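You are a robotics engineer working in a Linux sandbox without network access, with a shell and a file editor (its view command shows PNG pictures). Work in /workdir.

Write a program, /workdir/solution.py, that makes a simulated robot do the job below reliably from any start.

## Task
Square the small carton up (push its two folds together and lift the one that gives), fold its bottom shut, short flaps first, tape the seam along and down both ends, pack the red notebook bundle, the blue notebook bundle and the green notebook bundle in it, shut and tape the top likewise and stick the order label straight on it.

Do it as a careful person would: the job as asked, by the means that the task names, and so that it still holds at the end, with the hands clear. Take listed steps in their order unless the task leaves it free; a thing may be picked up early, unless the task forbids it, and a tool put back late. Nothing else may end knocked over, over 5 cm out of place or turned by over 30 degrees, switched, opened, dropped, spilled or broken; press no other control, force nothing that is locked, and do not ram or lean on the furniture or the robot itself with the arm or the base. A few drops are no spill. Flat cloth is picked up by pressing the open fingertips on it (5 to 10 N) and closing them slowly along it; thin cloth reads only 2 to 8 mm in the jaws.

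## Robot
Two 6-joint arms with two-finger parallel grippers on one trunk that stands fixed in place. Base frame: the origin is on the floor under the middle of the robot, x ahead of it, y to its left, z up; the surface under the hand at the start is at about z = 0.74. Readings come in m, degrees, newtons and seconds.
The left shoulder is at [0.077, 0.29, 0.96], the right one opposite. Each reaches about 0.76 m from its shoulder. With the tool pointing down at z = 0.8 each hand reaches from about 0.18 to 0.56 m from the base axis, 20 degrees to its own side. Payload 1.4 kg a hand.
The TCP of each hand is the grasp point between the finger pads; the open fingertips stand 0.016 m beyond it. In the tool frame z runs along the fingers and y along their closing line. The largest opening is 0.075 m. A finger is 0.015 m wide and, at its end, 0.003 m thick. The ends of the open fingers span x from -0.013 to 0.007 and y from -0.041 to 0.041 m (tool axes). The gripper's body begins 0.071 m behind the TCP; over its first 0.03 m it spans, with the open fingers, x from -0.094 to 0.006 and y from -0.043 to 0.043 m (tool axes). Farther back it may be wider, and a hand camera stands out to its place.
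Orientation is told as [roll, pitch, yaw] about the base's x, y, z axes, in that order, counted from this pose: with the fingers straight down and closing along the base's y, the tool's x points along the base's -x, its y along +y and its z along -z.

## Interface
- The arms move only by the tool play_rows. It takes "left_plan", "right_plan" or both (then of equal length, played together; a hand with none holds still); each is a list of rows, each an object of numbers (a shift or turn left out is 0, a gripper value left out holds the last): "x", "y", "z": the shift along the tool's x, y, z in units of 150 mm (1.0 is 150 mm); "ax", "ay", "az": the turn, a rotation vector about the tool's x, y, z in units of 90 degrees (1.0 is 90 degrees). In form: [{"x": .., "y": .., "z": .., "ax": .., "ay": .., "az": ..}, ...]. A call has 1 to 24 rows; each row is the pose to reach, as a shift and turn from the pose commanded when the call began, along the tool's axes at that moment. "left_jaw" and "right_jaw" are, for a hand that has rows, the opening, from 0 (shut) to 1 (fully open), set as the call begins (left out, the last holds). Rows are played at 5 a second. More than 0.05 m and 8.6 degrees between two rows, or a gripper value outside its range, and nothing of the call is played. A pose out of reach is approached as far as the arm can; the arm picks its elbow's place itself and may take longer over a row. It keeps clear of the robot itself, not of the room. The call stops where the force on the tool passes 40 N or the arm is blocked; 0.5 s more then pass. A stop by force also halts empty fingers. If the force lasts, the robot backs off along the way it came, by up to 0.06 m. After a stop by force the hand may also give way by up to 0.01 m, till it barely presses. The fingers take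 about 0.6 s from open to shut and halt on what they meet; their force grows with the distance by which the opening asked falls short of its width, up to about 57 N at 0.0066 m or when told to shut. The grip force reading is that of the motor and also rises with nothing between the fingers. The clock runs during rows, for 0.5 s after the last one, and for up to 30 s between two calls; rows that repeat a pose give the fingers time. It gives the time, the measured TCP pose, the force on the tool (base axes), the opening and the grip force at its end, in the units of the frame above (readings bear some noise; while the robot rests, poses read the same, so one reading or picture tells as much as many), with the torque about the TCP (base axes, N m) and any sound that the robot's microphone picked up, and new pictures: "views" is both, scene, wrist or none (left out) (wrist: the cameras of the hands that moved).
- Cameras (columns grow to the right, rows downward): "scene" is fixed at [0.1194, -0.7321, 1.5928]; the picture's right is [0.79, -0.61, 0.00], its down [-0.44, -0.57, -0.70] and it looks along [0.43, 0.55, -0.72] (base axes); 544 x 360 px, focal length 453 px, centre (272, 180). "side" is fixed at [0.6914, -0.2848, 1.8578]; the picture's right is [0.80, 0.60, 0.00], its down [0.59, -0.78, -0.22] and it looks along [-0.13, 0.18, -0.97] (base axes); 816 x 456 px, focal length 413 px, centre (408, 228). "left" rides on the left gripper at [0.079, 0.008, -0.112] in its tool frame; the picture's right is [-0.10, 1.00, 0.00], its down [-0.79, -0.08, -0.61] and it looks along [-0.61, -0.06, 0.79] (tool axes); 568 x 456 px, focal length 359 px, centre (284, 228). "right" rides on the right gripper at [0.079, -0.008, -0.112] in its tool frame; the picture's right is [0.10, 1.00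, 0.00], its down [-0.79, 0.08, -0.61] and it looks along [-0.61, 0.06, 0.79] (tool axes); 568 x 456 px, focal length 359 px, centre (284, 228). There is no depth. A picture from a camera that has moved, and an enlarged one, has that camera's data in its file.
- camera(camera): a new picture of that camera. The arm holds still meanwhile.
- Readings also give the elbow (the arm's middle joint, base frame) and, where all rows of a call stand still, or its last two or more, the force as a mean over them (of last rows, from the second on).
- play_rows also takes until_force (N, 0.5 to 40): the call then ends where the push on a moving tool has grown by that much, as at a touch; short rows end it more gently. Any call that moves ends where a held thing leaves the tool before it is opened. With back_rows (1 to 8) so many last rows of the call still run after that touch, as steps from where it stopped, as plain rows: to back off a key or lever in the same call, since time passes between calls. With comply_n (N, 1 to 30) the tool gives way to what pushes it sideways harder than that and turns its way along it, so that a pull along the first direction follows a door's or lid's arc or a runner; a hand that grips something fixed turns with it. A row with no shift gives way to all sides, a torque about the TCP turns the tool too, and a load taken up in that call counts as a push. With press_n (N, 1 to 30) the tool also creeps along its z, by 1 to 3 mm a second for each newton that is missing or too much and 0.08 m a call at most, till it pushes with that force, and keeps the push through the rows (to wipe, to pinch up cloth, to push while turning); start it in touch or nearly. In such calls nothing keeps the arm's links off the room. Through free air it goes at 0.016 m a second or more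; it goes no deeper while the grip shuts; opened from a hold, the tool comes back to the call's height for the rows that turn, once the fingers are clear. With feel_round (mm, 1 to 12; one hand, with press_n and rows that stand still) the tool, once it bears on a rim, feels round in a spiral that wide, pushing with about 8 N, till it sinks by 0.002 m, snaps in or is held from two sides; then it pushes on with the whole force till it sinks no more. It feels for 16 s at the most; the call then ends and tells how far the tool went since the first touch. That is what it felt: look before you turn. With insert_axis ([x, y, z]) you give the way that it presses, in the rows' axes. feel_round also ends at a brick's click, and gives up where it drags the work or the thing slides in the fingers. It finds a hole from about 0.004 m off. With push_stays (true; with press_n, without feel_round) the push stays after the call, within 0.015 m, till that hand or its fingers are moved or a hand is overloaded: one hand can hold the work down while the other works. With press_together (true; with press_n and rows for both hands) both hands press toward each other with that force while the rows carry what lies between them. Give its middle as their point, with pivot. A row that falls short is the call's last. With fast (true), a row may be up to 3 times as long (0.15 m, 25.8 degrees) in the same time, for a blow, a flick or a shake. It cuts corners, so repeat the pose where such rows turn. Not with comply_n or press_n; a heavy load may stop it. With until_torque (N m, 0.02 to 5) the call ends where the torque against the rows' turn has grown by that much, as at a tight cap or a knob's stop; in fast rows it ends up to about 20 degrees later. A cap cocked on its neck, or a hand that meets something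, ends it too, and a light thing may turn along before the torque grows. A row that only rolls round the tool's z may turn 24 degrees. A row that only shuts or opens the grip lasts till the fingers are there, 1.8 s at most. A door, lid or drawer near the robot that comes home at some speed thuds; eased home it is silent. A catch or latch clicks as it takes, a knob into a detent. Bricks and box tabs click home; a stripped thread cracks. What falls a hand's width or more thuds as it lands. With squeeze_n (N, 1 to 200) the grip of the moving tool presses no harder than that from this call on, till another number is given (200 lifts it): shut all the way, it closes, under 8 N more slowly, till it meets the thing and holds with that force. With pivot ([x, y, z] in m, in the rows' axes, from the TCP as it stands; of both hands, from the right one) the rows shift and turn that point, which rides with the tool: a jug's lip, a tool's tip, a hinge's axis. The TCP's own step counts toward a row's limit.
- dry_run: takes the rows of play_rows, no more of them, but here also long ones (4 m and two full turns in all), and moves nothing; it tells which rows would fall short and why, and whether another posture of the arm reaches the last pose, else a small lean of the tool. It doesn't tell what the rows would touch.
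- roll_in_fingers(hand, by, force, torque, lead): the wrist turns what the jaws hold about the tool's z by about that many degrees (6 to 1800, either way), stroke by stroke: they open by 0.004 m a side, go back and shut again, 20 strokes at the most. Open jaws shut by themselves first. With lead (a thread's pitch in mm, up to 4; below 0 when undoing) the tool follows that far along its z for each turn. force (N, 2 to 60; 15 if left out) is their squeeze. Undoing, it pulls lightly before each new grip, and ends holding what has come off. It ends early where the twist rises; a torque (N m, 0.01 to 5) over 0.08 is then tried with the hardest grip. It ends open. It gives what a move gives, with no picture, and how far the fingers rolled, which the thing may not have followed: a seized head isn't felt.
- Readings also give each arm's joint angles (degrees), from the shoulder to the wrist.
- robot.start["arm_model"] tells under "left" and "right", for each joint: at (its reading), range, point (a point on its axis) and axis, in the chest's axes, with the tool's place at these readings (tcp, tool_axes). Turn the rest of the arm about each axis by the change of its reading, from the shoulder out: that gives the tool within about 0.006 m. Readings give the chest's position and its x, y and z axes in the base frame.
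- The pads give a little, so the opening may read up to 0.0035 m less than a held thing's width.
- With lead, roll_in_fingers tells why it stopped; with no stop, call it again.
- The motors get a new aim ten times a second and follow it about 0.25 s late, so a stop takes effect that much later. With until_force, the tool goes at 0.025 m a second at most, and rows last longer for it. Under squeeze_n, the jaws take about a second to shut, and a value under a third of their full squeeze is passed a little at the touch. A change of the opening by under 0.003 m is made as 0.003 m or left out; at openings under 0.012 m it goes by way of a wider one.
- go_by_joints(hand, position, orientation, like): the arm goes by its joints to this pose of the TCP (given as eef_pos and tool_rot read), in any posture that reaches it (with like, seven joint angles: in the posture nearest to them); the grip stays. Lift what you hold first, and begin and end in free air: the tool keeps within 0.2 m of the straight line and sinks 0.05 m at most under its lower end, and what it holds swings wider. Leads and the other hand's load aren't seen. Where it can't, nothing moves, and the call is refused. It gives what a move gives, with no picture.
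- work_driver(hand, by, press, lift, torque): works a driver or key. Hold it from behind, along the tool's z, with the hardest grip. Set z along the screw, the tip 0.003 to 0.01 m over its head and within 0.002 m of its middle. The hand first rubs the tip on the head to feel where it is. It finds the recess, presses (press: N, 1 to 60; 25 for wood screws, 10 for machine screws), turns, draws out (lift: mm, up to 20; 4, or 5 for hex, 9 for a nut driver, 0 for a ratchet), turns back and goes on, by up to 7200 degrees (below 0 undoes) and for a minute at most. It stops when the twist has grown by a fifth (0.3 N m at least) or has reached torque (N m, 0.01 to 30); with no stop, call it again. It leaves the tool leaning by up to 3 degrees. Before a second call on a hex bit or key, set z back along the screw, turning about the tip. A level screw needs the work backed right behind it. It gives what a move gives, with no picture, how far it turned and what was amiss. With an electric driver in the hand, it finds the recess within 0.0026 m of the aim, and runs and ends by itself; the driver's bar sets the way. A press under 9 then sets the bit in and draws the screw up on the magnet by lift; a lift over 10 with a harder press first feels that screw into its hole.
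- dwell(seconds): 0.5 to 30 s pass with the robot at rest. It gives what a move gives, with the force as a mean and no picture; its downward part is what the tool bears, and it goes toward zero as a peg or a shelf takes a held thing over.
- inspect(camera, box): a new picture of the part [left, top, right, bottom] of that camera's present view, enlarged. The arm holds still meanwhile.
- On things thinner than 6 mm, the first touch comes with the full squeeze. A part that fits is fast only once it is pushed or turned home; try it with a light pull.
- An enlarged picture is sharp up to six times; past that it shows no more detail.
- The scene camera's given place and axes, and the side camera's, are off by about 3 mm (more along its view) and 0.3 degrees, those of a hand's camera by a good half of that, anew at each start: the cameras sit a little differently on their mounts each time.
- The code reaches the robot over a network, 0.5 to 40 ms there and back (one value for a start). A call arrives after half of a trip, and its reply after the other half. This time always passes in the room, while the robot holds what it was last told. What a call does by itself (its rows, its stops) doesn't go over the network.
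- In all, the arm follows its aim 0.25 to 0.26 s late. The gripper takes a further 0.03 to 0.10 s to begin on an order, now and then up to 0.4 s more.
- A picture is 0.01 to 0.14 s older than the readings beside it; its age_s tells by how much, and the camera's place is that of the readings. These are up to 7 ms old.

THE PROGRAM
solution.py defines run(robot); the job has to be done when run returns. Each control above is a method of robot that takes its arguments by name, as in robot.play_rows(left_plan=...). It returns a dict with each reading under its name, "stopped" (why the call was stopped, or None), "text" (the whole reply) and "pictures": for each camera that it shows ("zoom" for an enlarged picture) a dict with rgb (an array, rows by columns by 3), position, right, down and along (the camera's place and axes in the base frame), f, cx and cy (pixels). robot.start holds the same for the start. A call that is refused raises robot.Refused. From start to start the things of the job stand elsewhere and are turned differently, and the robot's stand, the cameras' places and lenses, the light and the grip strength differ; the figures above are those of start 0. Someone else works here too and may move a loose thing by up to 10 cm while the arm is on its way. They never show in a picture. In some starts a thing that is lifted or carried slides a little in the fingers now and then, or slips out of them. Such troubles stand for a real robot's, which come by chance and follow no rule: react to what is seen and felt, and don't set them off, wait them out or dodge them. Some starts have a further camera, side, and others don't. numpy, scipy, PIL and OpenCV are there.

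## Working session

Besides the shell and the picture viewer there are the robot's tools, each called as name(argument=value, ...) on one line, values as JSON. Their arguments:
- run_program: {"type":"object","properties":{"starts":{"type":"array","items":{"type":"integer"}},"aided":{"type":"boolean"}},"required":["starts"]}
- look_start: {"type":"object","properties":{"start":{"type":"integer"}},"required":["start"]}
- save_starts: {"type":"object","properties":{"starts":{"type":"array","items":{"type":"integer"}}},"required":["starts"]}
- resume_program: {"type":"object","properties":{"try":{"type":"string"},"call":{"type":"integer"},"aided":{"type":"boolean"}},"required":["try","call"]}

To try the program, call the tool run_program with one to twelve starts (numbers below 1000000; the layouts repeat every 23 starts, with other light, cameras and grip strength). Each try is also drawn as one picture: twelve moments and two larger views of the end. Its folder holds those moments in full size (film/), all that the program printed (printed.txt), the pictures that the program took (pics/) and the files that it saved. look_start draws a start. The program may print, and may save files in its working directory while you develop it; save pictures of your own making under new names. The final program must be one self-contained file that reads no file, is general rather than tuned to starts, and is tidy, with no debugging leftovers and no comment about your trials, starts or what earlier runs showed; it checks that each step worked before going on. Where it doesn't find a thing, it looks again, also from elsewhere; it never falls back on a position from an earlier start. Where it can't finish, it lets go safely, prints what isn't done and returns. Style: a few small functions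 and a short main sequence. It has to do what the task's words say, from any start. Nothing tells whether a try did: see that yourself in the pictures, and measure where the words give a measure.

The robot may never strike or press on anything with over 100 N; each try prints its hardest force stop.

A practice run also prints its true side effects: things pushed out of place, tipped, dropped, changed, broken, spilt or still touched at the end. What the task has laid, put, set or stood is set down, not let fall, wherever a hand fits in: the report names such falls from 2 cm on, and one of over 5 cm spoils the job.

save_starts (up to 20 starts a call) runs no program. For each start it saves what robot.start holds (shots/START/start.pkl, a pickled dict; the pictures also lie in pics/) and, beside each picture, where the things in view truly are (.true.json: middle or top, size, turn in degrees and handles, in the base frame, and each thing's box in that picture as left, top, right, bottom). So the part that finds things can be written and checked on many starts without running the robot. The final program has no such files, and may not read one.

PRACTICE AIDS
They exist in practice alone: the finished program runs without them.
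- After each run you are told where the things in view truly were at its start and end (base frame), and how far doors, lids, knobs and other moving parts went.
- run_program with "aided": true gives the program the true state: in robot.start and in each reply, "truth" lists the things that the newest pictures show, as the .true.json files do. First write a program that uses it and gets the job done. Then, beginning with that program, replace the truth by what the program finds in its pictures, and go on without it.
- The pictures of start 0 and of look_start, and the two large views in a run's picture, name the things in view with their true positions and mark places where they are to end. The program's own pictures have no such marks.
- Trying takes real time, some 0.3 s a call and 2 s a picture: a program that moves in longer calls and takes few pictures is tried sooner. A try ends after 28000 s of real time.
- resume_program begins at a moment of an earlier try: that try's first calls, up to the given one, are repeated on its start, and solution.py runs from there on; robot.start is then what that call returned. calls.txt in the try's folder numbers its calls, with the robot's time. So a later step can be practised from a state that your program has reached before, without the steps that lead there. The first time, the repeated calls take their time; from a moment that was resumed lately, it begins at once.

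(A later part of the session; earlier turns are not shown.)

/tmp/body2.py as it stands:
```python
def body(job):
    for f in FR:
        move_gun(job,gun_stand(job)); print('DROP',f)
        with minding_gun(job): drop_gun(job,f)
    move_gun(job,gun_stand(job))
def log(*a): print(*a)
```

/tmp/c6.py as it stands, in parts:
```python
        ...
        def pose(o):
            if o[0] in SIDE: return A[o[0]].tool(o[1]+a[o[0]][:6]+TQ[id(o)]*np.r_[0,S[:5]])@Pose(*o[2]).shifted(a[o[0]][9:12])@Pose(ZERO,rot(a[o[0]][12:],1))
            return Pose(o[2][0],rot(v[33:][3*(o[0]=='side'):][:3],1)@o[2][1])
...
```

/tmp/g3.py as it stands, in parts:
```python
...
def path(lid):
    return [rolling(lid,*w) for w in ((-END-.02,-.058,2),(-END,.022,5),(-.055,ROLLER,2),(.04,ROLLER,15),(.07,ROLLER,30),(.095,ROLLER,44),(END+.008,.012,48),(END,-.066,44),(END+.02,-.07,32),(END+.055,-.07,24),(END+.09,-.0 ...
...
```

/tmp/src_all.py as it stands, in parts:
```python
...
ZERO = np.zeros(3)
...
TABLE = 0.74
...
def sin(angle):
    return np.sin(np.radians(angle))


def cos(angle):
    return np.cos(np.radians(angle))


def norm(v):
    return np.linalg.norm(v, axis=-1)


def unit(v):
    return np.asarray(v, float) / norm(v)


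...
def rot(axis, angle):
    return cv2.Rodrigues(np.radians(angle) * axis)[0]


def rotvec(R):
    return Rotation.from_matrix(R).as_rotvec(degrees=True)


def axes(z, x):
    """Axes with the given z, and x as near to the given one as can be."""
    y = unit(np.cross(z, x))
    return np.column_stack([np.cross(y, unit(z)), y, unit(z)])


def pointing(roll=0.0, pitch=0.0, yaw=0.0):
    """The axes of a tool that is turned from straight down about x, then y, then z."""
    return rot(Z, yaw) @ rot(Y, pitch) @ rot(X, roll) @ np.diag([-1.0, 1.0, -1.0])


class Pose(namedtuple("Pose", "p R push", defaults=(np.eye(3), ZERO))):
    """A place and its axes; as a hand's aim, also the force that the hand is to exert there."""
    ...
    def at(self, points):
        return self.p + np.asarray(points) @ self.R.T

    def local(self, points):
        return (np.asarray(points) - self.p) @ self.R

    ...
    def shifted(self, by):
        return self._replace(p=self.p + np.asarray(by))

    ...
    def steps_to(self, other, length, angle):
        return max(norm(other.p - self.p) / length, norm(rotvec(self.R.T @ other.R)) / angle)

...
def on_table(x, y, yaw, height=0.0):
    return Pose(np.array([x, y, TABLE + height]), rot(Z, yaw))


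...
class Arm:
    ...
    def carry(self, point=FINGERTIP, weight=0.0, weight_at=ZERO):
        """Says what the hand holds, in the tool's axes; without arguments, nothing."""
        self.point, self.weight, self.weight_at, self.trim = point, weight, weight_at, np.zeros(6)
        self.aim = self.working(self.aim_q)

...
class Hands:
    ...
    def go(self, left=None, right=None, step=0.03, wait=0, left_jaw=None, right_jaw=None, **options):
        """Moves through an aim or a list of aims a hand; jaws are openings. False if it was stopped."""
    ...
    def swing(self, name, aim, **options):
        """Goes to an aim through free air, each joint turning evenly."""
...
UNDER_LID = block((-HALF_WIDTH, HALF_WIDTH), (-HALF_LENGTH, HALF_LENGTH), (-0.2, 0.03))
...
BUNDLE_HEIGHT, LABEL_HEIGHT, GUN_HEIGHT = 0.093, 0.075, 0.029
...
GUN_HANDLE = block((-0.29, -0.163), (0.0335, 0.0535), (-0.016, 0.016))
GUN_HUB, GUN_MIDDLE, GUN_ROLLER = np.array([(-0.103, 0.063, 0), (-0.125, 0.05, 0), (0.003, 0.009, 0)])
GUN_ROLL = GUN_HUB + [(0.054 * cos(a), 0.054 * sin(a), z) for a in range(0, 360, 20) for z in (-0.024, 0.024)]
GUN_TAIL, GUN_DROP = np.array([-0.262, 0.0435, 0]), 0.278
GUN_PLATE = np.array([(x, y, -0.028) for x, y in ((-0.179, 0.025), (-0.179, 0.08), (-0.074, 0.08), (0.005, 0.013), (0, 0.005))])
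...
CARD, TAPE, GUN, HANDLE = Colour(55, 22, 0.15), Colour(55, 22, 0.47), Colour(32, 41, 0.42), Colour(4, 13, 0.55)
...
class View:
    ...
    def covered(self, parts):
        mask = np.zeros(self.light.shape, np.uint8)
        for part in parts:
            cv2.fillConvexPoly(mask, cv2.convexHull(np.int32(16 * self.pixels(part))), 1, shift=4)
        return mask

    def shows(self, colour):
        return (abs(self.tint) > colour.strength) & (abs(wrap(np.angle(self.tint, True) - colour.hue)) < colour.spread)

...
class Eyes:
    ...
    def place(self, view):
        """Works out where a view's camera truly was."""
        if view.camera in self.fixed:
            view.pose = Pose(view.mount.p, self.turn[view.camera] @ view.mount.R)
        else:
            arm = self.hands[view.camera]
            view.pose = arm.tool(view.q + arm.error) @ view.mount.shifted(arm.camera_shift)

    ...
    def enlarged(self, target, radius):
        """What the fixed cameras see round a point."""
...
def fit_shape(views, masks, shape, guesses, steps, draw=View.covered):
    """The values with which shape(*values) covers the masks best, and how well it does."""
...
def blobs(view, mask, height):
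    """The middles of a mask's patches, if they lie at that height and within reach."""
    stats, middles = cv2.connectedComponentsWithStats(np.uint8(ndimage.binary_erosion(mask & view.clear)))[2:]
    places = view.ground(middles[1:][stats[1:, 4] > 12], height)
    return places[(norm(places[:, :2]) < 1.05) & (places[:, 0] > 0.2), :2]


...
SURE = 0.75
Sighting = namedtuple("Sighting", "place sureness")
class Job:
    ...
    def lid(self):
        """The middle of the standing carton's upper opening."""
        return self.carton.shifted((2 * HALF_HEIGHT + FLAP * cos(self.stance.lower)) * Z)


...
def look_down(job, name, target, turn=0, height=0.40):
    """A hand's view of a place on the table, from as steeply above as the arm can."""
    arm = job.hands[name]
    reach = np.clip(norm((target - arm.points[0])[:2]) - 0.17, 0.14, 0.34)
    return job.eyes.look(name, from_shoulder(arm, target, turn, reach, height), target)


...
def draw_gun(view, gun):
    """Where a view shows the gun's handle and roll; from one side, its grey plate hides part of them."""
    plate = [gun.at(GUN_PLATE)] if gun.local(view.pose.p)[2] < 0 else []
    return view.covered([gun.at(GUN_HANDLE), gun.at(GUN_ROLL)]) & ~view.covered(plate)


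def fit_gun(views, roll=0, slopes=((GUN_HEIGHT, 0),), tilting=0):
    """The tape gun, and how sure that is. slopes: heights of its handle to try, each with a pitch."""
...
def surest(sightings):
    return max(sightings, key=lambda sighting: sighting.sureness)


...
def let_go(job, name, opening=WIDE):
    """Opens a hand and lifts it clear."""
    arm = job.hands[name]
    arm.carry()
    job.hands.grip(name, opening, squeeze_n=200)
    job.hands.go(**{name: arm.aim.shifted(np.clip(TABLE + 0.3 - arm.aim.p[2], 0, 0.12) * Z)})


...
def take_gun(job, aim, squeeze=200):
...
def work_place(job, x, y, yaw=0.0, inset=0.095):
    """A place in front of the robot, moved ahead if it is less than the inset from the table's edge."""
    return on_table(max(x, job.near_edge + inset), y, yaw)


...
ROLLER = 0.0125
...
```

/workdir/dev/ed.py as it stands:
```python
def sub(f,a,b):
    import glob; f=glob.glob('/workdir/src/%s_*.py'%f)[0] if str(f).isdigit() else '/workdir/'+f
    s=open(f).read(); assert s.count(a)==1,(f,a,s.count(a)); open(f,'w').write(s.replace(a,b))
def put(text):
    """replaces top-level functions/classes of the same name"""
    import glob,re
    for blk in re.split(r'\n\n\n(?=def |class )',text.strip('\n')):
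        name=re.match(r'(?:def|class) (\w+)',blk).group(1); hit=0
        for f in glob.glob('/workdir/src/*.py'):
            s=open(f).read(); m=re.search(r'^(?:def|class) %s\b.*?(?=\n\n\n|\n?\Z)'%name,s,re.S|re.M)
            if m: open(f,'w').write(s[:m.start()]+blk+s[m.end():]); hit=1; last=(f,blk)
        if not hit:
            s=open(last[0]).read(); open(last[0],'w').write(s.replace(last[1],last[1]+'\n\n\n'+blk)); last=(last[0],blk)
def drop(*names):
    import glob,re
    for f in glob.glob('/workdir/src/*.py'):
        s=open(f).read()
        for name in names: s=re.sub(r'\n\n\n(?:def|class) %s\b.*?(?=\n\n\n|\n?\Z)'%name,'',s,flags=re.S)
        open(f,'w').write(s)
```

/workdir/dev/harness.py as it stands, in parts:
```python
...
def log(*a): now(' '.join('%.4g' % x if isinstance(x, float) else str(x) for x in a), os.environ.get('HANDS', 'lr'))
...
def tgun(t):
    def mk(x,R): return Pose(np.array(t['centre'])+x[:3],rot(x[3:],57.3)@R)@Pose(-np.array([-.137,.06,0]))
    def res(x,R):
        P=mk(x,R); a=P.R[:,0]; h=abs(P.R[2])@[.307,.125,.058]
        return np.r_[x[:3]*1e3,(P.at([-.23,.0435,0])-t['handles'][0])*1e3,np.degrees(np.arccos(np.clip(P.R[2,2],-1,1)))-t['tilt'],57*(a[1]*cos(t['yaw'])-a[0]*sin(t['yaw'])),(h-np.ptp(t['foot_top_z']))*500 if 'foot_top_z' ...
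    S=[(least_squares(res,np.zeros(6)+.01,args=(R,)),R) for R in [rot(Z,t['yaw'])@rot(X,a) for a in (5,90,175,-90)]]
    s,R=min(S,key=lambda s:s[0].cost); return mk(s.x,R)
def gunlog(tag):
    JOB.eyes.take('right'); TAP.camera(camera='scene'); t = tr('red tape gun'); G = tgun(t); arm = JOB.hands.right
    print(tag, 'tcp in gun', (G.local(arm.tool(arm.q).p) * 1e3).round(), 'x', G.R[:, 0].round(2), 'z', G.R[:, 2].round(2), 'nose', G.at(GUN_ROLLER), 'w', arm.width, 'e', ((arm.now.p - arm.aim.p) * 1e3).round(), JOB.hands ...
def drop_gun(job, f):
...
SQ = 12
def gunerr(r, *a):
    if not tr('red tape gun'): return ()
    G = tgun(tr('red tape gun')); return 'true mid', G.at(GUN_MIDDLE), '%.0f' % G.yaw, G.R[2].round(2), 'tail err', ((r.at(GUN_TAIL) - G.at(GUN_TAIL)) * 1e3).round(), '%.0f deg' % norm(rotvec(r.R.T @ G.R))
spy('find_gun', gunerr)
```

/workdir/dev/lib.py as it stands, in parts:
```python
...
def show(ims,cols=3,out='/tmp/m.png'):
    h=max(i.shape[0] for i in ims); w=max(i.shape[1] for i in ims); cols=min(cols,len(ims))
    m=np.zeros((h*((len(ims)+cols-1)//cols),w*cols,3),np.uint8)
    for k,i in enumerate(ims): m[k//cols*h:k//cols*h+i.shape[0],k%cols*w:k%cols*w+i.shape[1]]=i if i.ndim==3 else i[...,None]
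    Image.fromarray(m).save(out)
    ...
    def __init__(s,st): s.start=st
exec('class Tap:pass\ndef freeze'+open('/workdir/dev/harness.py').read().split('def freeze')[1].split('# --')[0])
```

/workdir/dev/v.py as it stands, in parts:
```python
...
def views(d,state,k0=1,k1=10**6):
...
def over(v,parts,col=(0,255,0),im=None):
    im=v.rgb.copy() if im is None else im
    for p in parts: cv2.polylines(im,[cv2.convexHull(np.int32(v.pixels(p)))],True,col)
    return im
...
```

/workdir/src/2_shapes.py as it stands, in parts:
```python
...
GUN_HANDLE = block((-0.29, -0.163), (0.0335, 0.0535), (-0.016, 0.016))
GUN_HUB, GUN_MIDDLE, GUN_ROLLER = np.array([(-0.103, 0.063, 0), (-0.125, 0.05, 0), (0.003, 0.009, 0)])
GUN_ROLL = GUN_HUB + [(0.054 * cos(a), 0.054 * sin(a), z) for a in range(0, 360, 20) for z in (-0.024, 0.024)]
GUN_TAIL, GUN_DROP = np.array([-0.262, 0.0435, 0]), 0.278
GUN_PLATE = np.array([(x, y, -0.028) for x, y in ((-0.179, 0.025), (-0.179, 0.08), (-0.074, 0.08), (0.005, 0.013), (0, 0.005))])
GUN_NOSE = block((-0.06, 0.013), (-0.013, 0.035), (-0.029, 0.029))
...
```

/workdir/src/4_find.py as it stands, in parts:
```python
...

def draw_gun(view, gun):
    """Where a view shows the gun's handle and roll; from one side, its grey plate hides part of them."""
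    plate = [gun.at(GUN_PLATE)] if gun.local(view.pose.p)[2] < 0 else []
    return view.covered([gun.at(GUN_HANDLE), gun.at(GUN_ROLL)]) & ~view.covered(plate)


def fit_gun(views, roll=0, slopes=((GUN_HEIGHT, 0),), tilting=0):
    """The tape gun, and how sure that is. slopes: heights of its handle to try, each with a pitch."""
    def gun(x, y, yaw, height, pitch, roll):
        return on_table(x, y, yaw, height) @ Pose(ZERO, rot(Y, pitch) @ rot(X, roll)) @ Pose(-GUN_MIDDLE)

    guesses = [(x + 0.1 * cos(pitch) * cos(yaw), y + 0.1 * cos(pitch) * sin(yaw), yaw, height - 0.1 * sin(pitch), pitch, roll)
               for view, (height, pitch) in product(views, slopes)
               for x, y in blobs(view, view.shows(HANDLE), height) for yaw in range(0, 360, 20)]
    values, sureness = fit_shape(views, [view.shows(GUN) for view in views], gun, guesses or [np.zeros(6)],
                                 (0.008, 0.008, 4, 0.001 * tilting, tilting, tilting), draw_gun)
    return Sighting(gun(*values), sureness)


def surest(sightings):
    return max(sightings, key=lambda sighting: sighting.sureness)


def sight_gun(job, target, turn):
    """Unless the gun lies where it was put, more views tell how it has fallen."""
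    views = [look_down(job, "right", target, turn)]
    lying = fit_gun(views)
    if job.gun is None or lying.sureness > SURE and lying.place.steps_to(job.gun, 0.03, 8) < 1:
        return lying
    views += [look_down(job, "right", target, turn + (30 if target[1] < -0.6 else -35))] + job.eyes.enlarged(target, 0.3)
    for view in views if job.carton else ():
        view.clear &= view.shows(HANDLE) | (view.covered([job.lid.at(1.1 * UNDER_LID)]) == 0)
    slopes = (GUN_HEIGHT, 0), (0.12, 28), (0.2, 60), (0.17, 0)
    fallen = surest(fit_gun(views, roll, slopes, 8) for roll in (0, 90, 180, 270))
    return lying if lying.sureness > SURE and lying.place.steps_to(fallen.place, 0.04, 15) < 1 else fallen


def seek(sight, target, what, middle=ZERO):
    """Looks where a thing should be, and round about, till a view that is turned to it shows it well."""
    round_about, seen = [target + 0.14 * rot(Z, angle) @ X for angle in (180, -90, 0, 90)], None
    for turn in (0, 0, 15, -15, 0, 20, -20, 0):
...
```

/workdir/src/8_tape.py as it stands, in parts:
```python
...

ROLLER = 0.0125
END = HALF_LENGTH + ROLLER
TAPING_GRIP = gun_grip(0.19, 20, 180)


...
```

```bash
cd /workdir && grep -v "seek" runs/078_start115/log.txt | sed -E 's/  +/ /g; s/tcp in gun//; s/find_gun//; s/true mid//' | cut -c1-135 | tr '\n' '~' | sed -E 's/ sight_gun [0-9]+s ([0-9.]+)~/\1/g; s/~handle (0\...)[0-9]*/ h\1/g' | tr '~' '\n' | head -90
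```

```text
0.90  343s  [ 0.367 -0.651 0.769] 17 [0. 0. 1.] tail err [ 5. -6. 0.] 2 deg
DROP 2.5 h0.86
slipped
0.85  367s  [ 0.51 -0.503 0.769] 152 [ 0. -0. 1.] tail err [-1. 6. 0.] 4 deg
hindrance 32 2 h0.64
gripped  [-258. 43. 3.] x [-0.9 0.43 0. ] z [ 0. -0. 1.] nose [ 0.412 -0.41 0.769] w 0.0222 e [ 1. -0. 3.] 
raised  [-202. -20. 37.] x [-0.9 0.33 0.3 ] z [-0.16 -0.87 0.47] nose [ 0.443 -0.463 1.002] w 0.0222 e [-0. 2. 14.] 
hung  [-168. -37. 25.] x [-0.89 0.28 0.36] z [-0.17 -0.94 0.3 ] nose [ 0.277 -0.407 1.072] w 0.0218 e [0. 2. 1.] 
over  [-276. 39. 14.] x [ 0.44 0.03 -0.9 ] z [0.48 0.84 0.26] nose [ 0.564 -0.372 0.799] w 0.0218 e [-1. -0. 1.] 
60  [-277. 39. 11.] x [ 0.5 0.03 -0.86] z [0.46 0.84 0.29] nose [ 0.527 -0.517 0.757] w 0.0218 e [19. -6. 17.] 
laid  [-270. 41. 15.] x [ 0.72 0.69 -0. ] z [-0.02 0.03 1. ] nose [ 0.553 -0.519 0.771] w 0.0254 e [ 19. -21. 17.] 
0.89  417s  [ 0.43 -0.577 0.769] 41 [ 0. -0. 1.] tail err [ 6. -1. 0.] 2 deg
hindrance 0 0 h0.78
0.90  445s  [ 0.365 -0.656 0.769] 16 [0. 0. 1.] tail err [ 8. -6. 0.] 3 deg
DROP 3.3 h0.87
slipped
0.720.700.700.720.700.670.750.69  515s  [ 0.544 -0.467 0.803] -169 [ 0.36 -0.93 0. ] tail err [-6. -3. -3.] 3 deg
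hindrance 112 27
drag 0
0.590.660.700.730.620.580.770.62  575s  [ 0.481 -0.48 0.861] -171 [ 0.25 -0.96 -0.12] tail err [-18. -5. 52.] 46 deg
hindrance 51 0 h0.90
gripped  [-231. -3. -4.] x [-0.96 -0.14 0.25] z [ 0.12 -0.99 -0.12] nose [ 0.37 -0.502 0.932] w 0.0347 e [ 1. -0. 0.] 
raised  [-154. -19. -10.] x [-0.85 -0.32 0.42] z [ 0.29 -0.95 -0.14] nose [ 0.452 -0.528 1.124] w 0.0339 e [-2. -2. -2.] 
hung  [-170. -29. -8.] x [-0.79 -0.42 0.45] z [ 0.41 -0.9 -0.11] nose [ 0.31 -0.505 1.103] w 0.0339 e [-1. -0. 2.] 
over  [-265. 37. -5.] x [ 0.46 0.08 -0.88] z [-0.78 0.52 -0.36] nose [ 0.555 -0.303 0.811] w 0.0339 e [-1. 0. 0.] 
60  [-267. 39. -6.] x [ 0.5 0.09 -0.86] z [-0.74 0.57 -0.36] nose [ 0.506 -0.445 0.759] w 0.0339 e [12. -4. 9.] 
laid  [-257. 37. -4.] x [0.58 0.77 0.26] z [-0.77 0.62 -0.14] nose [ 0.472 -0.489 0.882] w 0.0339 e [ 18. -24. 18.] 
0.78  621s  [ 0.409 -0.596 0.763] 42 [-0.27 0.96 0.07] tail err [ 7. 3. -26.] 178 deg
hindrance 64 0 h0.79
gripped  [-248. 19. 7.] x [ 0.71 0.65 -0.27] z [ 0.66 -0.75 -0.08] nose [ 0.488 -0.516 0.689] w 0.0351 e [-0. -0. -1.] 
raised  [-258. 49. -8.] x [ 0.4 0.2 -0.89] z [-0.65 0.75 -0.12] nose [ 0.443 -0.598 0.755] w 0.0339 e [0. 2. 4.] 
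hung  [-257. 46. -8.] x [ 0.31 -0.11 -0.94] z [-0.61 0.74 -0.29] nose [ 0.396 -0.646 0.817] w 0.0339 e [-4. -1. -0.] 
over  [-256. 50. -6.] x [ 0.4 -0.05 -0.92] z [-0.75 0.56 -0.36] nose [ 0.542 -0.328 0.808] w 0.0339 e [-2. -0. -1.] 
60  [-256. 51. -5.] x [ 0.42 -0.04 -0.91] z [-0.75 0.54 -0.37] nose [ 0.488 -0.473 0.759] w 0.0339 e [11. -8. 13.] 
laid  [-257. 39. -4.] x [0.57 0.79 0.24] z [-0.79 0.6 -0.11] nose [ 0.463 -0.49 0.88 ] w 0.0339 e [ 11. -29. 21.] 
0.79  666s  [ 0.396 -0.599 0.803] 46 [ 0.36 -0.93 0. ] tail err [ 4. 1. 11.] 8 deg
hindrance 55 0 h0.76
gripped  [-255. 37. -5.] x [0.65 0.67 0.36] z [-0.71 0.71 -0.04] nose [ 0.465 -0.52 0.888] w 0.0347 e [-1. 2. -3.] 
raised  [-261. 46. -6.] x [ 0.39 0.26 -0.88] z [-0.72 0.68 -0.12] nose [ 0.429 -0.593 0.754] w 0.0339 e [-1. 0. -0.] 
hung  [-260. 45. -8.] x [ 0.32 -0.08 -0.94] z [-0.67 0.69 -0.28] nose [ 0.387 -0.639 0.813] w 0.0339 e [-5. 1. -1.] 
over  [-258. 48. -6.] x [ 0.42 -0.01 -0.91] z [-0.75 0.56 -0.36] nose [ 0.549 -0.321 0.813] w 0.0339 e [-1. -1. 1.] 
60  [-259. 49. -6.] x [ 0.44 -0.01 -0.9 ] z [-0.73 0.58 -0.36] nose [ 0.494 -0.469 0.758] w 0.0339 e [12. -9. 12.] 
laid  [-256. 37. -4.] x [0.57 0.78 0.26] z [-0.78 0.61 -0.12] nose [ 0.461 -0.494 0.881] w 0.0339 e [ 10. -30. 20.] 
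0.79  708s  [ 0.399 -0.599 0.763] 44 [-0.27 0.96 0.07] tail err [ 6. 2. -26.] 179 deg
hindrance 61 0 h0.82
gripped  [-250. 18. 7.] x [ 0.7 0.66 -0.27] z [ 0.67 -0.74 -0.08] nose [ 0.476 -0.517 0.689] w 0.0351 e [-2. 0. -2.] 
raised  [-259. 48. -7.] x [ 0.41 0.27 -0.87] z [-0.69 0.72 -0.1 ] nose [ 0.434 -0.588 0.757] w 0.0339 e [-1. 1. 0.] 
hung  [-257. 46. -8.] x [ 0.32 -0.09 -0.94] z [-0.63 0.72 -0.29] nose [ 0.39 -0.645 0.815] w 0.0339 e [-4. -1. -2.] 
over  [-256. 50. -5.] x [ 0.42 -0.02 -0.91] z [-0.74 0.57 -0.36] nose [ 0.554 -0.32 0.817] w 0.0339 e [2. 1. 3.] 
60  [-257. 51. -6.] x [ 0.44 -0.01 -0.9 ] z [-0.73 0.58 -0.36] nose [ 0.494 -0.47 0.759] w 0.0339 e [ 12. -10. 11.] 
laid  [-259. 40. -5.] x [0.58 0.78 0.24] z [-0.78 0.62 -0.1 ] nose [ 0.466 -0.494 0.88 ] w 0.0339 e [ 9. -32. 19.] 
0.79  754s  [ 0.396 -0.6 0.803] 45 [ 0.36 -0.93 0. ] tail err [ 5. 2. 10.] 8 deg
hindrance 58 0 h0.75
gripped  [-249. 21. 7.] x [ 0.69 0.68 -0.27] z [ 0.68 -0.73 -0.08] nose [ 0.474 -0.516 0.69 ] w 0.0351 e [-1. -0. -2.] 
raised  [-261. 46. -7.] x [ 0.41 0.25 -0.88] z [-0.67 0.73 -0.1 ] nose [ 0.434 -0.593 0.755] w 0.0339 e [-0. 2. -0.] 
hung  [-260. 44. -8.] x [ 0.33 -0.08 -0.94] z [-0.63 0.73 -0.28] nose [ 0.39 -0.643 0.812] w 0.0339 e [-4. 0. -2.] 
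over  [-257. 48. -6.] x [ 0.43 -0.02 -0.9 ] z [-0.73 0.58 -0.36] nose [ 0.551 -0.322 0.815] w 0.0339 e [-1. -0. 2.] 
60  [-258. 49. -5.] x [ 0.44 -0.01 -0.9 ] z [-0.74 0.56 -0.37] nose [ 0.495 -0.47 0.759] w 0.0339 e [14. -9. 12.] 
laid  [-255. 37. -4.] x [0.57 0.78 0.25] z [-0.78 0.61 -0.12] nose [ 0.466 -0.495 0.881] w 0.0339 e [ 14. -32. 21.] 
0.80  797s  [ 0.402 -0.599 0.763] 43 [-0.27 0.96 -0.07] tail err [ 6. 2. -25.] 172 deg
hindrance 60 0 h0.76
gripped  [-249. 19. 7.] x [ 0.71 0.65 -0.27] z [ 0.66 -0.75 -0.08] nose [ 0.481 -0.519 0.689] w 0.0347 e [-0. 0. -2.] 
raised  [-261. 46. -7.] x [ 0.43 0.26 -0.86] z [-0.64 0.76 -0.09] nose [ 0.443 -0.589 0.756] w 0.0339 e [ 1. 2. -3.] 
hung  [-259. 45. -8.] x [ 0.27 -0.15 -0.95] z [-0.61 0.74 -0.29] nose [ 0.379 -0.66 0.808] w 0.0339 e [-3. 2. -1.] 
over  [-258. 50. -5.] x [ 0.37 -0.1 -0.93] z [-0.76 0.55 -0.36] nose [ 0.537 -0.34 0.806] w 0.0339 e [-1. -0. 3.] 
60  [-260. 50. -6.] x [ 0.45 0.04 -0.89] z [-0.76 0.55 -0.35] nose [ 0.49 -0.454 0.757] w 0.0339 e [ 7. -9. 9.] 
laid  [-255. 39. -4.] x [0.57 0.78 0.26] z [-0.79 0.6 -0.09] nose [ 0.461 -0.492 0.882] w 0.0339 e [ 9. -27. 17.] 
0.80  841s  [ 0.397 -0.593 0.803] 48 [ 0.36 -0.93 0. ] tail err [ 4. 2. 11.] 8 deg
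hindrance 54 0 h0.72
gripped  [-256. 38. -5.] x [0.64 0.68 0.36] z [-0.73 0.69 -0.02] nose [ 0.467 -0.514 0.888] w 0.0351 e [-0. -1. -3.] 
raised  [-262. 47. -8.] x [ 0.4 0.28 -0.87] z [-0.71 0.7 -0.1 ] nose [ 0.435 -0.583 0.755] w 0.0339 e [ 0. -0. -3.] 
hung  [-260. 46. -8.] x [ 0.29 -0.1 -0.95] z [-0.69 0.67 -0.28] nose [ 0.383 -0.644 0.807] w 0.0339 e [-4. -0. -3.] 
over  [-258. 48. -5.] x [ 0.39 -0.05 -0.92] z [-0.76 0.54 -0.36] nose [ 0.542 -0.331 0.807] w 0.0339 e [-1. -1. 1.] 
60  [-259. 50. -6.] x [ 0.43 -0.02 -0.9 ] z [-0.75 0.55 -0.37] nose [ 0.491 -0.471 0.758] w 0.0339 e [12. -8. 14.] 
laid  [-256. 38. -3.] x [0.57 0.79 0.23] z [-0.79 0.61 -0.12] nose [ 0.468 -0.494 0.879] w 0.0339 e [ 14. -32. 23.] 
FAILED Failed('the tape gun could not be put in its place') ['move_gun'] 1041
```

```bash
cd /workdir && cat > /tmp/a.py <<'E'
import sys; sys.path.insert(0,'/workdir/dev')
from v import *
job,V=views('078_start115','end',300,520)
W=[v for v in V if 460<v.t<476 and 'sight_gun' in v.stack][:4]; print([(v.k,v.camera) for v in W])
W=W[:3]
for view in W: view.clear &= view.shows(HANDLE) | (view.covered([job.lid.at(1.1 * UNDER_LID)]) == 0)
import time; t=time.time()
S=[fit_gun(W, roll, ((GUN_HEIGHT, 0), (0.12, 28), (0.2, 60), (0.17, 0)), 8) for roll in (0, 90, 180, 270)]; print([s[1] for s in S],time.time()-t); G=surest(S)[0]
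ims=[cv2.resize(over(v,[G.at(GUN_HANDLE),G.at(GUN_ROLL),G.at(GUN_PLATE)]),(480,385)) for v in W]+[cv2.resize(np.uint8(np.dstack([v.shows(GUN)*255,draw_gun(v,G)*255,~v.clear*120])),(480,385)) for v in W]
show(ims,3)
E
python3 /tmp/a.py
```

```text
[(355, 'right'), (357, 'right'), (358, 'scene'), (359, 'side')]
[np.float64(0.5842813270470176), np.float64(0.5528400396075255), np.float64(0.5599980400803567), np.float64(0.6229453839230733)] 1.2185778617858887
```

View /tmp/m.png

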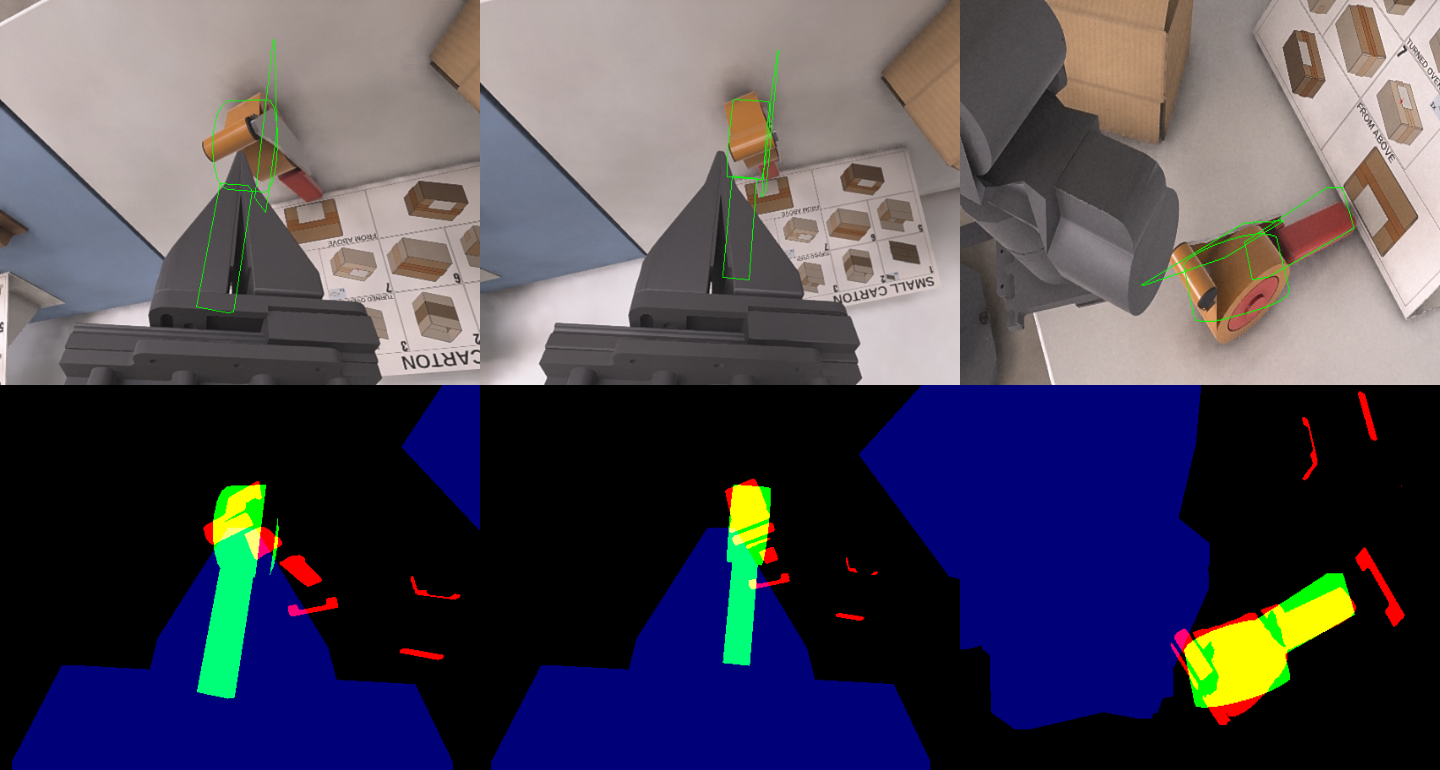

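```bash
cd /workdir && python3 - <<'E'
import sys,re; sys.path.insert(0,'dev')
from ed import *
for f in ('dev/v.py','dev/harness.py'):
    sub(f,"[rot(Z,t['yaw'])@rot(X,a) for a in (5,90,175,-90)]","[rot(Z,t['yaw'])@rot(Y,np.degrees(np.arcsin(unit(np.subtract(t['handles'][0],t['centre']))[2])))@rot(X,a*np.clip(t['tilt'],3,177)) for a in (1,-1)]")
    sub(f,"if 'foot_top_z' in t else 0]","if 'foot_top_z' in t else 0,1e3*min(0,P.at(GUN_ROLL)[:,2].min()-.737)]")
    sub(f,"np.zeros(6)+.01,args=(R,))","np.r_[0,0,0,.01,.01,.01],args=(R,),x_scale=[.001]*3+[.1]*3)")
sub(2,"GUN_ROLL = GUN_HUB + [(0.054 * cos(a), 0.054 * sin(a), z) for a in range(0, 360, 20) for z in (-0.024, 0.024)]\n",
"""ROLLER = 0.0125
GUN_ROLL, GUN_TIP = (hub + [(radius * cos(a), radius * sin(a), z) for a in range(0, 360, 20) for z in (-0.024, 0.024)]
                     for hub, radius in ((GUN_HUB, 0.054), (GUN_ROLLER, ROLLER)))
""")
sub(8,"ROLLER = 0.0125\n","")
put('''
def draw_gun(view, gun):
    """Where a view shows the gun's handle, roll and roller; from one side, its grey plate hides part of them."""
    plate = [gun.at(GUN_PLATE)] if gun.local(view.pose.p)[2] < 0 else []
    return view.covered(map(gun.at, (GUN_HANDLE, GUN_ROLL, GUN_TIP))) & ~view.covered(plate)


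def fit_gun(views, roll=0, height=GUN_HEIGHT, pitch=0, tilting=0):
    """The tape gun, if it has about that roll and pitch and its handle is about that high; and how sure that is."""
    def gun(x, y, yaw, height, pitch, roll):
        return on_table(x, y, yaw, height) @ Pose(ZERO, rot(Y, pitch) @ rot(X, roll)) @ Pose(-GUN_MIDDLE)

    guesses = [(x + 0.1 * cos(pitch) * cos(yaw), y + 0.1 * cos(pitch) * sin(yaw), yaw, height - 0.1 * sin(pitch), pitch, roll)
               for view in views for x, y in blobs(view, view.shows(HANDLE), height) for yaw in range(0, 360, 20)]
    values, sureness = fit_shape(views, [view.shows(GUN) for view in views], gun, guesses or [np.zeros(6)],
                                 (0.008, 0.008, 4, 0.001 * tilting, tilting, tilting), draw_gun)
    return Sighting(gun(*values), sureness)


def sight_gun(job, target, turn):
    """Unless the gun lies where it was put, more views tell how it has fallen."""
    views = [look_down(job, "right", target, turn)]
    lying = fit_gun(views)
    if job.gun is None or lying.sureness > SURE and lying.place.steps_to(job.gun, 0.03, 8) < 1:
        return lying
    beyond = target + 0.08 * unit((target - job.hands.right.points[0]) * (X + Y))
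    views += [look_down(job, "right", beyond, turn + aside) for aside in (-35, 35)] + job.eyes.enlarged(target, 0.3)
    for view in views if job.carton else ():
        view.clear &= view.shows(HANDLE) | (view.covered([job.lid.at(1.1 * UNDER_LID)]) == 0)
    fallen = surest(fit_gun(views, roll, *slope, tilting=8)
                    for roll, slope in product((0, 90, 180, 270), ((0.03, 0), (0.035, -20), (0.13, 30), (0.2, 60))))
    log('fallen %.2f %.2f' % (lying.sureness, fallen.sureness))
    if lying.sureness > SURE and lying.place.steps_to(fallen.place, 0.04, 15) < 1:
        return lying
    return Sighting(fallen.place, fallen.sureness + 0.1)


def right_gun(job, aim):
    """Lifts the gun loosely by the end of its handle till it hangs, and lays it down on its plate."""
    hands, arm = job.hands, job.hands.right
    goal = work_place(job, 0.39, -0.55, 54).shifted(GUN_HEIGHT * Z) @ Pose(-GUN_MIDDLE)
    _, across, through = aim.R[:, 1] @ job.gun.R
    outward = unit((aim.p - arm.points[0]) * (X + Y))

    def held(ahead, height, lean, roll):
        return goal @ Pose(GUN_TAIL + [ahead, 0, height], rot(X, -roll) @ pointing(0, -lean) @ rot(Z, 180 * (across < through)))

    take_gun(job, aim, squeeze=SQ)
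    arm.carry(ZERO, 4.0)
    hanging = Pose(np.r_[(arm.points[0] + 0.42 * outward)[:2], TABLE + 0.32], axes(0.3 * outward - Z, np.cross(Z, aim.R[:, 1])))
    hands.go(right=[arm.aim.shifted(0.2 * Z), hanging], step=0.015)
    gunlog('hung')
    hands.swing("right", held(0.14, 0.29, -10, 20))
    hands.go(right=held(0.14, 0.29, 35, 20))
    gunlog('over')
    hands.go(right=[held(0.08, 0.19, 35, 15), held(0, 0.004, 10, 50 * through ** 2)], step=0.012)
    gunlog('laid')
    let_go(job, "right")
    job.gun = goal
''')
sub(2,"GUN_TAIL, GUN_DROP = np.array([-0.262, 0.0435, 0]), 0.278\n","")
sub(2,"GUN_HUB, GUN_MIDDLE, GUN_ROLLER = np.array([(-0.103, 0.063, 0), (-0.125, 0.05, 0), (0.003, 0.009, 0)])","GUN_ROLLER, GUN_HUB, GUN_MIDDLE, GUN_TAIL = np.array([(0.003, 0.009, 0), (-0.103, 0.063, 0), (-0.125, 0.05, 0), (-0.255, 0.0435, 0)])")
E
cat > /tmp/a.py <<'E'
import sys; sys.path.insert(0,'/workdir/dev')
from v import *
job,V=views('078_start115','end',280,560)
V=[v for v in V if 'sight_gun' in v.stack]
for i,v in enumerate(V):
  if v.camera=='scene':
    W=V[i-2:i+1]; G=tgun(V[i+1].T['red tape gun'])
    for view in W: view.clear &= view.shows(HANDLE) | (view.covered([job.lid.at(1.1 * UNDER_LID)]) == 0)
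    S=[fit_gun(W, roll, *s, 8) for roll,s in product((0, 90, 180, 270), ((0.03, 0), (0.035, -20), (0.13, 30), (0.2, 60)))]; r,s=surest(S)
    print(v.k,'%.2f'%s,'%.2f'%max([x[1] for x in S if x[0].steps_to(r,1,40)>1]),G.R[2].round(1),((r.at(GUN_TAIL) - G.at(GUN_TAIL)) * 1e3).round(), '%.0f deg' % norm(rotvec(r.R.T @ G.R)))
E
python3 /tmp/a.py
```

```text
358 0.75 0.57 [ 0.4 -0.9 -0. ] [-9. -6.  2.] 1 deg
364 0.72 0.58 [ 0.4 -0.9 -0. ] [  1.  -1. -12.] 4 deg
370 0.71 0.64 [ 0.4 -0.9 -0. ] [-15.  -9.   3.] 4 deg
377 0.75 0.67 [ 0.4 -0.9 -0. ] [  3.   2. -15.] 2 deg
388 0.66 0.51 [ 0.4 -0.9 -0. ] [ -1.  -2. -11.] 5 deg
394 0.78 0.67 [ 0.4 -0.9 -0. ] [-7. -2. -4.] 2 deg
401 0.72 0.56 [ 0.4 -0.9 -0. ] [  1.  -1. -12.] 4 deg
413 0.63 0.57 [-0.4 -0.9 -0. ] [ 4. -2. -3.] 3 deg
425 0.64 0.56 [-0.4 -0.9 -0. ] [ 3. -2. -5.] 3 deg
436 0.64 0.59 [-0.4 -0.9 -0. ] [-2. -1. -9.] 2 deg
442 0.64 0.54 [-0.4 -0.9 -0. ] [ 2. -2. -1.] 3 deg
448 0.77 0.72 [-0.4 -0.9 -0. ] [-6. -4. -2.] 5 deg
455 0.67 0.60 [-0.4 -0.9 -0. ] [-7. -3. -1.] 4 deg
```

```bash
cd /workdir && sed -i 's/fallen.sureness + 0.1)/fallen.sureness + 0.15)/' src/4_find.py; sed -i 's/^SQ = 12/SQ = 7/' dev/harness.py; (cat /tmp/body2.py; echo "FR=(3.3,4,4.7,5.5)") | python3 dev/b.py 076_start115 turned0
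cat > dev/gl.sh <<'E'
#!/bin/bash
grep -v "seek\|sight_gun" /workdir/runs/$1_*/log.txt | sed -E 's/  +/ /g; s/tcp in gun//; s/find_gun//; s/true mid//; s/\[ /[/g; s/ w 0.*e \[/ e[/' | cut -c1-135 | tr '\n' '~' | sed -E 's/fallen ([0-9. ]+)~/\1/g; s/~handle (0\...)[0-9]*/ h\1/g; s/~hindrance/ H/g; s/~slipped/ SL/g' | tr '~' '\n' | grep -vE "^(${2:-xx})"
E
chmod +x dev/gl.sh
```

```text
fake 0 t=295
    gun table drop_gun -17.5 [1756] 
    gun right minding_gun>let_go 26.4 [857] 
    gun right move_gun>g>find_gun>g>seek>look_down>look 28.9 [518] 
    relaxed right move_gun>right_gun>take_gun>pick 5.92 [842] [-28.  77.  24.  44.  95.   9.]
    relaxed right move_gun>right_gun 11.3 [996] [-19.  54.  31.  84.  89. 101.]
resume 076_start115 221
```

resume_program(try="076_start115", call=221, aided=true)

```text
start 115: the program ran to its end; ended at 1181 s after 478 calls; force stops 0; side effects: none; picture: runs/079_start115/film.png
truly, at the start (base frame, m): small carton middle [0.442, -0.168, 0.742], turned -74.0 degrees; notebook bundle middle [0.429, 0.022, 0.786], turned -90.0 degrees; small carton inside top [0.394, -0.181, 0.823], turned -74.0 degrees; notebook bundle middle [0.371, 0.231, 0.786], turned 138.0 degrees; notebook bundle middle [0.54, 0.28, 0.786], turned -16.0 degrees; order label middle [0.613, 0.068, 0.815], turned -113.0 degrees; small carton left bottom flap middle [0.345, -0.164, 0.748], turned to 0.0 degrees (shut 90.0, open 0.0); small carton front bottom flap middle [0.349, -0.194, 0.742], turned to 0.0 degrees (shut 90.0, open 0.0); small carton left wall middle [0.434, -0.139, 0.748], turned to 2.0 degrees (shut 90.0, open 0.0); small carton left top flap middle [0.523, -0.114, 0.748], turned to 0.0 degrees (shut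 90.0, open 0.0); small carton back bottom flap middle [0.393, -0.348, 0.751], turned to 0.0 degrees (shut 90.0, open 0.0); small carton front top flap middle [0.535, -0.142, 0.742], turned to 0.0 degrees (shut 90.0, open 0.0); small carton back wall middle [0.485, -0.322, 0.751], turned to 178.0 degrees (shut 90.0, open 0.0); small carton back top flap middle [0.578, -0.296, 0.751], turned to 0.0 degrees (shut 90.0, open 0.0); label feeder middle [0.636, 0.057, 0.777], turned -113.0 degrees
truly, at the end (base frame, m): small carton middle [0.397, -0.105, 0.876], turned -48.0 degrees; notebook bundle middle [0.392, 0.352, 0.786], turned -91.0 degrees; small carton inside top [0.458, -0.051, 0.926], turned -48.0 degrees; notebook bundle middle [0.371, 0.231, 0.786], turned 138.0 degrees; notebook bundle middle [0.54, 0.28, 0.786], turned -16.0 degrees; order label middle [0.613, 0.068, 0.815], turned -113.0 degrees; small carton left bottom flap middle [0.411, 0.0, 0.929], turned to 88.6 degrees (shut 90.0, open 0.0); small carton left wall middle [0.385, 0.031, 0.876], turned to 88.2 degrees (shut 90.0, open 0.0); small carton front bottom flap middle [0.421, -0.084, 0.957], turned to 52.5 degrees (shut 90.0, open 0.0); small carton back bottom flap middle [0.499, -0.021, 0.958], turned to 50.4 degrees (shut 90.0, open 0.0); red tape gun middle [0.357, -0.646, 0.769], turned 17.0 degrees; small carton back wall middle [0.522, 0.0, 0.876], turned to 91.8 degrees (shut 90.0, open 0.0); small carton right bottom flap middle [0.507, -0.105, 0.929], turned to 88.5 degrees (shut 90.0, open 0.0); small carton left top flap middle [0.385, 0.031, 0.784], turned to -0.0 degrees (shut 90.0, open 0.0); small carton right wall middle [0.534, -0.136, 0.876], turned to 88.2 degrees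 (shut 90.0, open 0.0); small carton back top flap middle [0.522, 0.0, 0.78], turned to 0.4 degrees (shut 90.0, open 0.0)
truly, parts that move: small carton left bottom flap turns from 90 (shut) to 0 (open) degrees: 0 at the start, 0 to 88.8 on the way, 88.6 at the end; small carton front bottom flap turns from 90 (shut) to 0 (open) degrees: 0 at the start, 0 to 52.8 on the way, 52.5 at the end; small carton left wall turns from 90 (shut) to 0 (open) degrees: 2 at the start, 2 to 88.2 on the way, 88.2 at the end; small carton left top flap turns from 90 (shut) to 0 (open) degrees: 0 at the start, 0 to 0 on the way, -0 at the end; small carton back bottom flap turns from 90 (shut) to 0 (open) degrees: 0 at the start, 0 to 50.6 on the way, 50.4 at the end; small carton front top flap turns from 90 (shut) to 0 (open) degrees: 0 at the start, 0 to 1.1 on the way, 0.6 at the end; small carton back wall turns from 90 (shut) to 0 (open) degrees: 178 at the start, 91.8 to 178 on the way, 91.8 at the end; small carton back top flap turns from 90 (shut) to 0 (open) degrees: 0 at the start, 0 to 0.4 on the way, 0.4 at the end
```

```bash
cd /workdir && dev/gl.sh 079 | head -60
```

```text
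  343s  [0.367 -0.651 0.769] 17 [0. 0. 1.] tail err [6. -6. 0.] 2 deg
DROP 3.3 h0.86 SL
0.44 0.73  374s  [0.478 -0.504 0.767] -167 [0.05 0.09 -0.99] tail err [-7. -3. 0.] 6 deg H 237 0 h0.38
missed 0.0745 SL
0.21 0.730.47 0.73  414s  [0.485 -0.516 0.768] -168 [0.05 0.09 -0.99] tail err [-5. -1. -5.] 5 deg H 241 0 h0.43
hung  [-281. 40. 1.] x [0. -0.15 -0.99] z [0.99 0.13 -0.02] nose [0.458 -0.516 0.786] e[-1. -0. 1.] 
over  [-288. 37. -6.] x [0.32 -0.08 -0.94] z [0.57 0.82 0.12] nose [0.512 -0.579 0.792] e[-5. 1. -1.] 
 NOTE 455 stopped in row 23 (right the held thing left the tool; the commanded pose is now the measured one stopped in row 23 (right ha SL
0.83 0.840.87 0.86  483s  [0.51 -0.698 0.769] -1 [0. -0. 1.] tail err [4. -1. 0.] 1 deg H 0 0 h0.74
  516s  [0.37 -0.65 0.769] 16 [0. -0. 1.] tail err [7. -5. 0.] 3 deg
DROP 4 h0.89 SL
0.93 0.880.36 0.85  562s  [0.435 -0.347 0.769] 152 [0. -0. 1.] tail err [-5. -2. -1.] 2 deg H 6 0 h0.86
hung  [-279. 44. 2.] x [0.02 0.07 -1. ] z [-0.88 0.48 0.02] nose [0.494 -0.336 0.779] e[-1. 1. -2.] 
over  [-287. 37. -2.] x [0.3 -0.09 -0.95] z [0.58 0.81 0.11] nose [0.51 -0.584 0.791] e[-2. 2. -1.] 
laid  [-281. 38. 20.] x [0.93 0.38 0. ] z [-0. 0. 1.] nose [0.602 -0.588 0.769] e[9. -10. 16.] 
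0.87 0.830.86 0.84  627s  [0.468 -0.599 0.769] 22 [0. -0. 1.] tail err [6. -3. 0.] 2 deg H 0 0 h0.79
  660s  [0.367 -0.651 0.769] 16 [0. -0. 1.] tail err [8. -6. 0.] 3 deg
DROP 4.7 h0.88 SL
0.39 0.830.58 0.81  706s  [0.506 -0.284 0.803] 149 [0.36 -0.93 -0. ] tail err [-4. 2. -3.] 3 deg H 64 11
drag 0
0.73 0.870.57 0.81  751s  [0.507 -0.284 0.803] 148 [0.36 -0.93 -0. ] tail err [-4. 1. -3.] 1 deg H 60 12
drag 0
0.74 0.870.58 0.81  795s  [0.506 -0.285 0.803] 147 [0.36 -0.93 -0. ] tail err [-3. -0. -3.] 3 deg H 63 11
drag 0
0.41 0.870.61 0.81  840s  [0.501 -0.287 0.803] 143 [0.36 -0.93 -0. ] tail err [-3. 1. -4.] 3 deg H 56 7 h0.91
hung  [-279. 44. 1.] x [-0.03 0.18 -0.98] z [-0.65 -0.75 -0.12] nose [0.442 -0.274 0.784] e[-2. -1. -3.] 
 NOTE 868 stopped in row 10 (right the held thing left the tool; the commanded pose is now the measured one stopped in row 10 (right ha SL
0.85 0.890.38 0.83  896s  [0.51 -0.358 0.769] 175 [0. 0. 1.] tail err [-5. -0. -5.] 3 deg H 24 0 h0.82
hung  [-276. 45. 1.] x [-0.05 0. -1. ] z [-1. 0. 0.05] nose [0.463 -0.307 0.779] e[-1. 2. -3.] 
over  [-285. 37. -3.] x [0.3 -0.11 -0.95] z [0.6 0.79 0.1 ] nose [0.51 -0.591 0.794] e[-1. -1. -1.] 
laid  [-274. 41. 1.] x [0.85 0.53 -0.09] z [0.04 0.11 0.99] nose [0.585 -0.555 0.767] e[15. -15. 18.] 
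0.83 0.830.85 0.84  966s  [0.454 -0.586 0.769] 29 [0. -0. 1.] tail err [5. -1. 0.] 2 deg H 0 0 h0.78
  999s  [0.369 -0.655 0.769] 16 [-0. -0. 1.] tail err [7. -5. -0.] 3 deg
DROP 5.5 h0.87
 NOTE 1024 heard thud None SL
0.68 0.840.75 0.84  1050s  [0.61 -0.325 0.803] 124 [0.36 -0.93 0. ] tail err [-4. 2. -1.] 4 deg H 54 25
drag 0
0.31 0.68  1077s  [0.549 -0.373 0.767] 138 [0.05 0.07 -1. ] tail err [-3. -0. -1.] 4 deg H 237 2 h0.50
hung  [-275. 43. 0.] x [0.02 0.11 -0.99] z [0.72 -0.69 -0.07] nose [0.443 -0.413 0.779] e[-1. -3. -2.] thud
over  [-281. 37. -4.] x [0.37 -0.03 -0.93] z [0.53 0.83 0.18] nose [0.527 -0.566 0.804] e[-3. 0. -1.] 
laid  [-285. 35. 14.] x [0.88 0.47 -0.01] z [-0.03 0.08 1. ] nose [0.595 -0.562 0.774] e[11. -15. 16.] 
0.83 0.830.86 0.85  1148s  [0.464 -0.589 0.769] 28 [0. -0. 1.] tail err [4. -3. 0.] 2 deg H 0 0 h0.79
  1181s  [0.371 -0.652 0.769] 17 [-0. -0. 1.] tail err [6. -5. -0.] 2 deg
```

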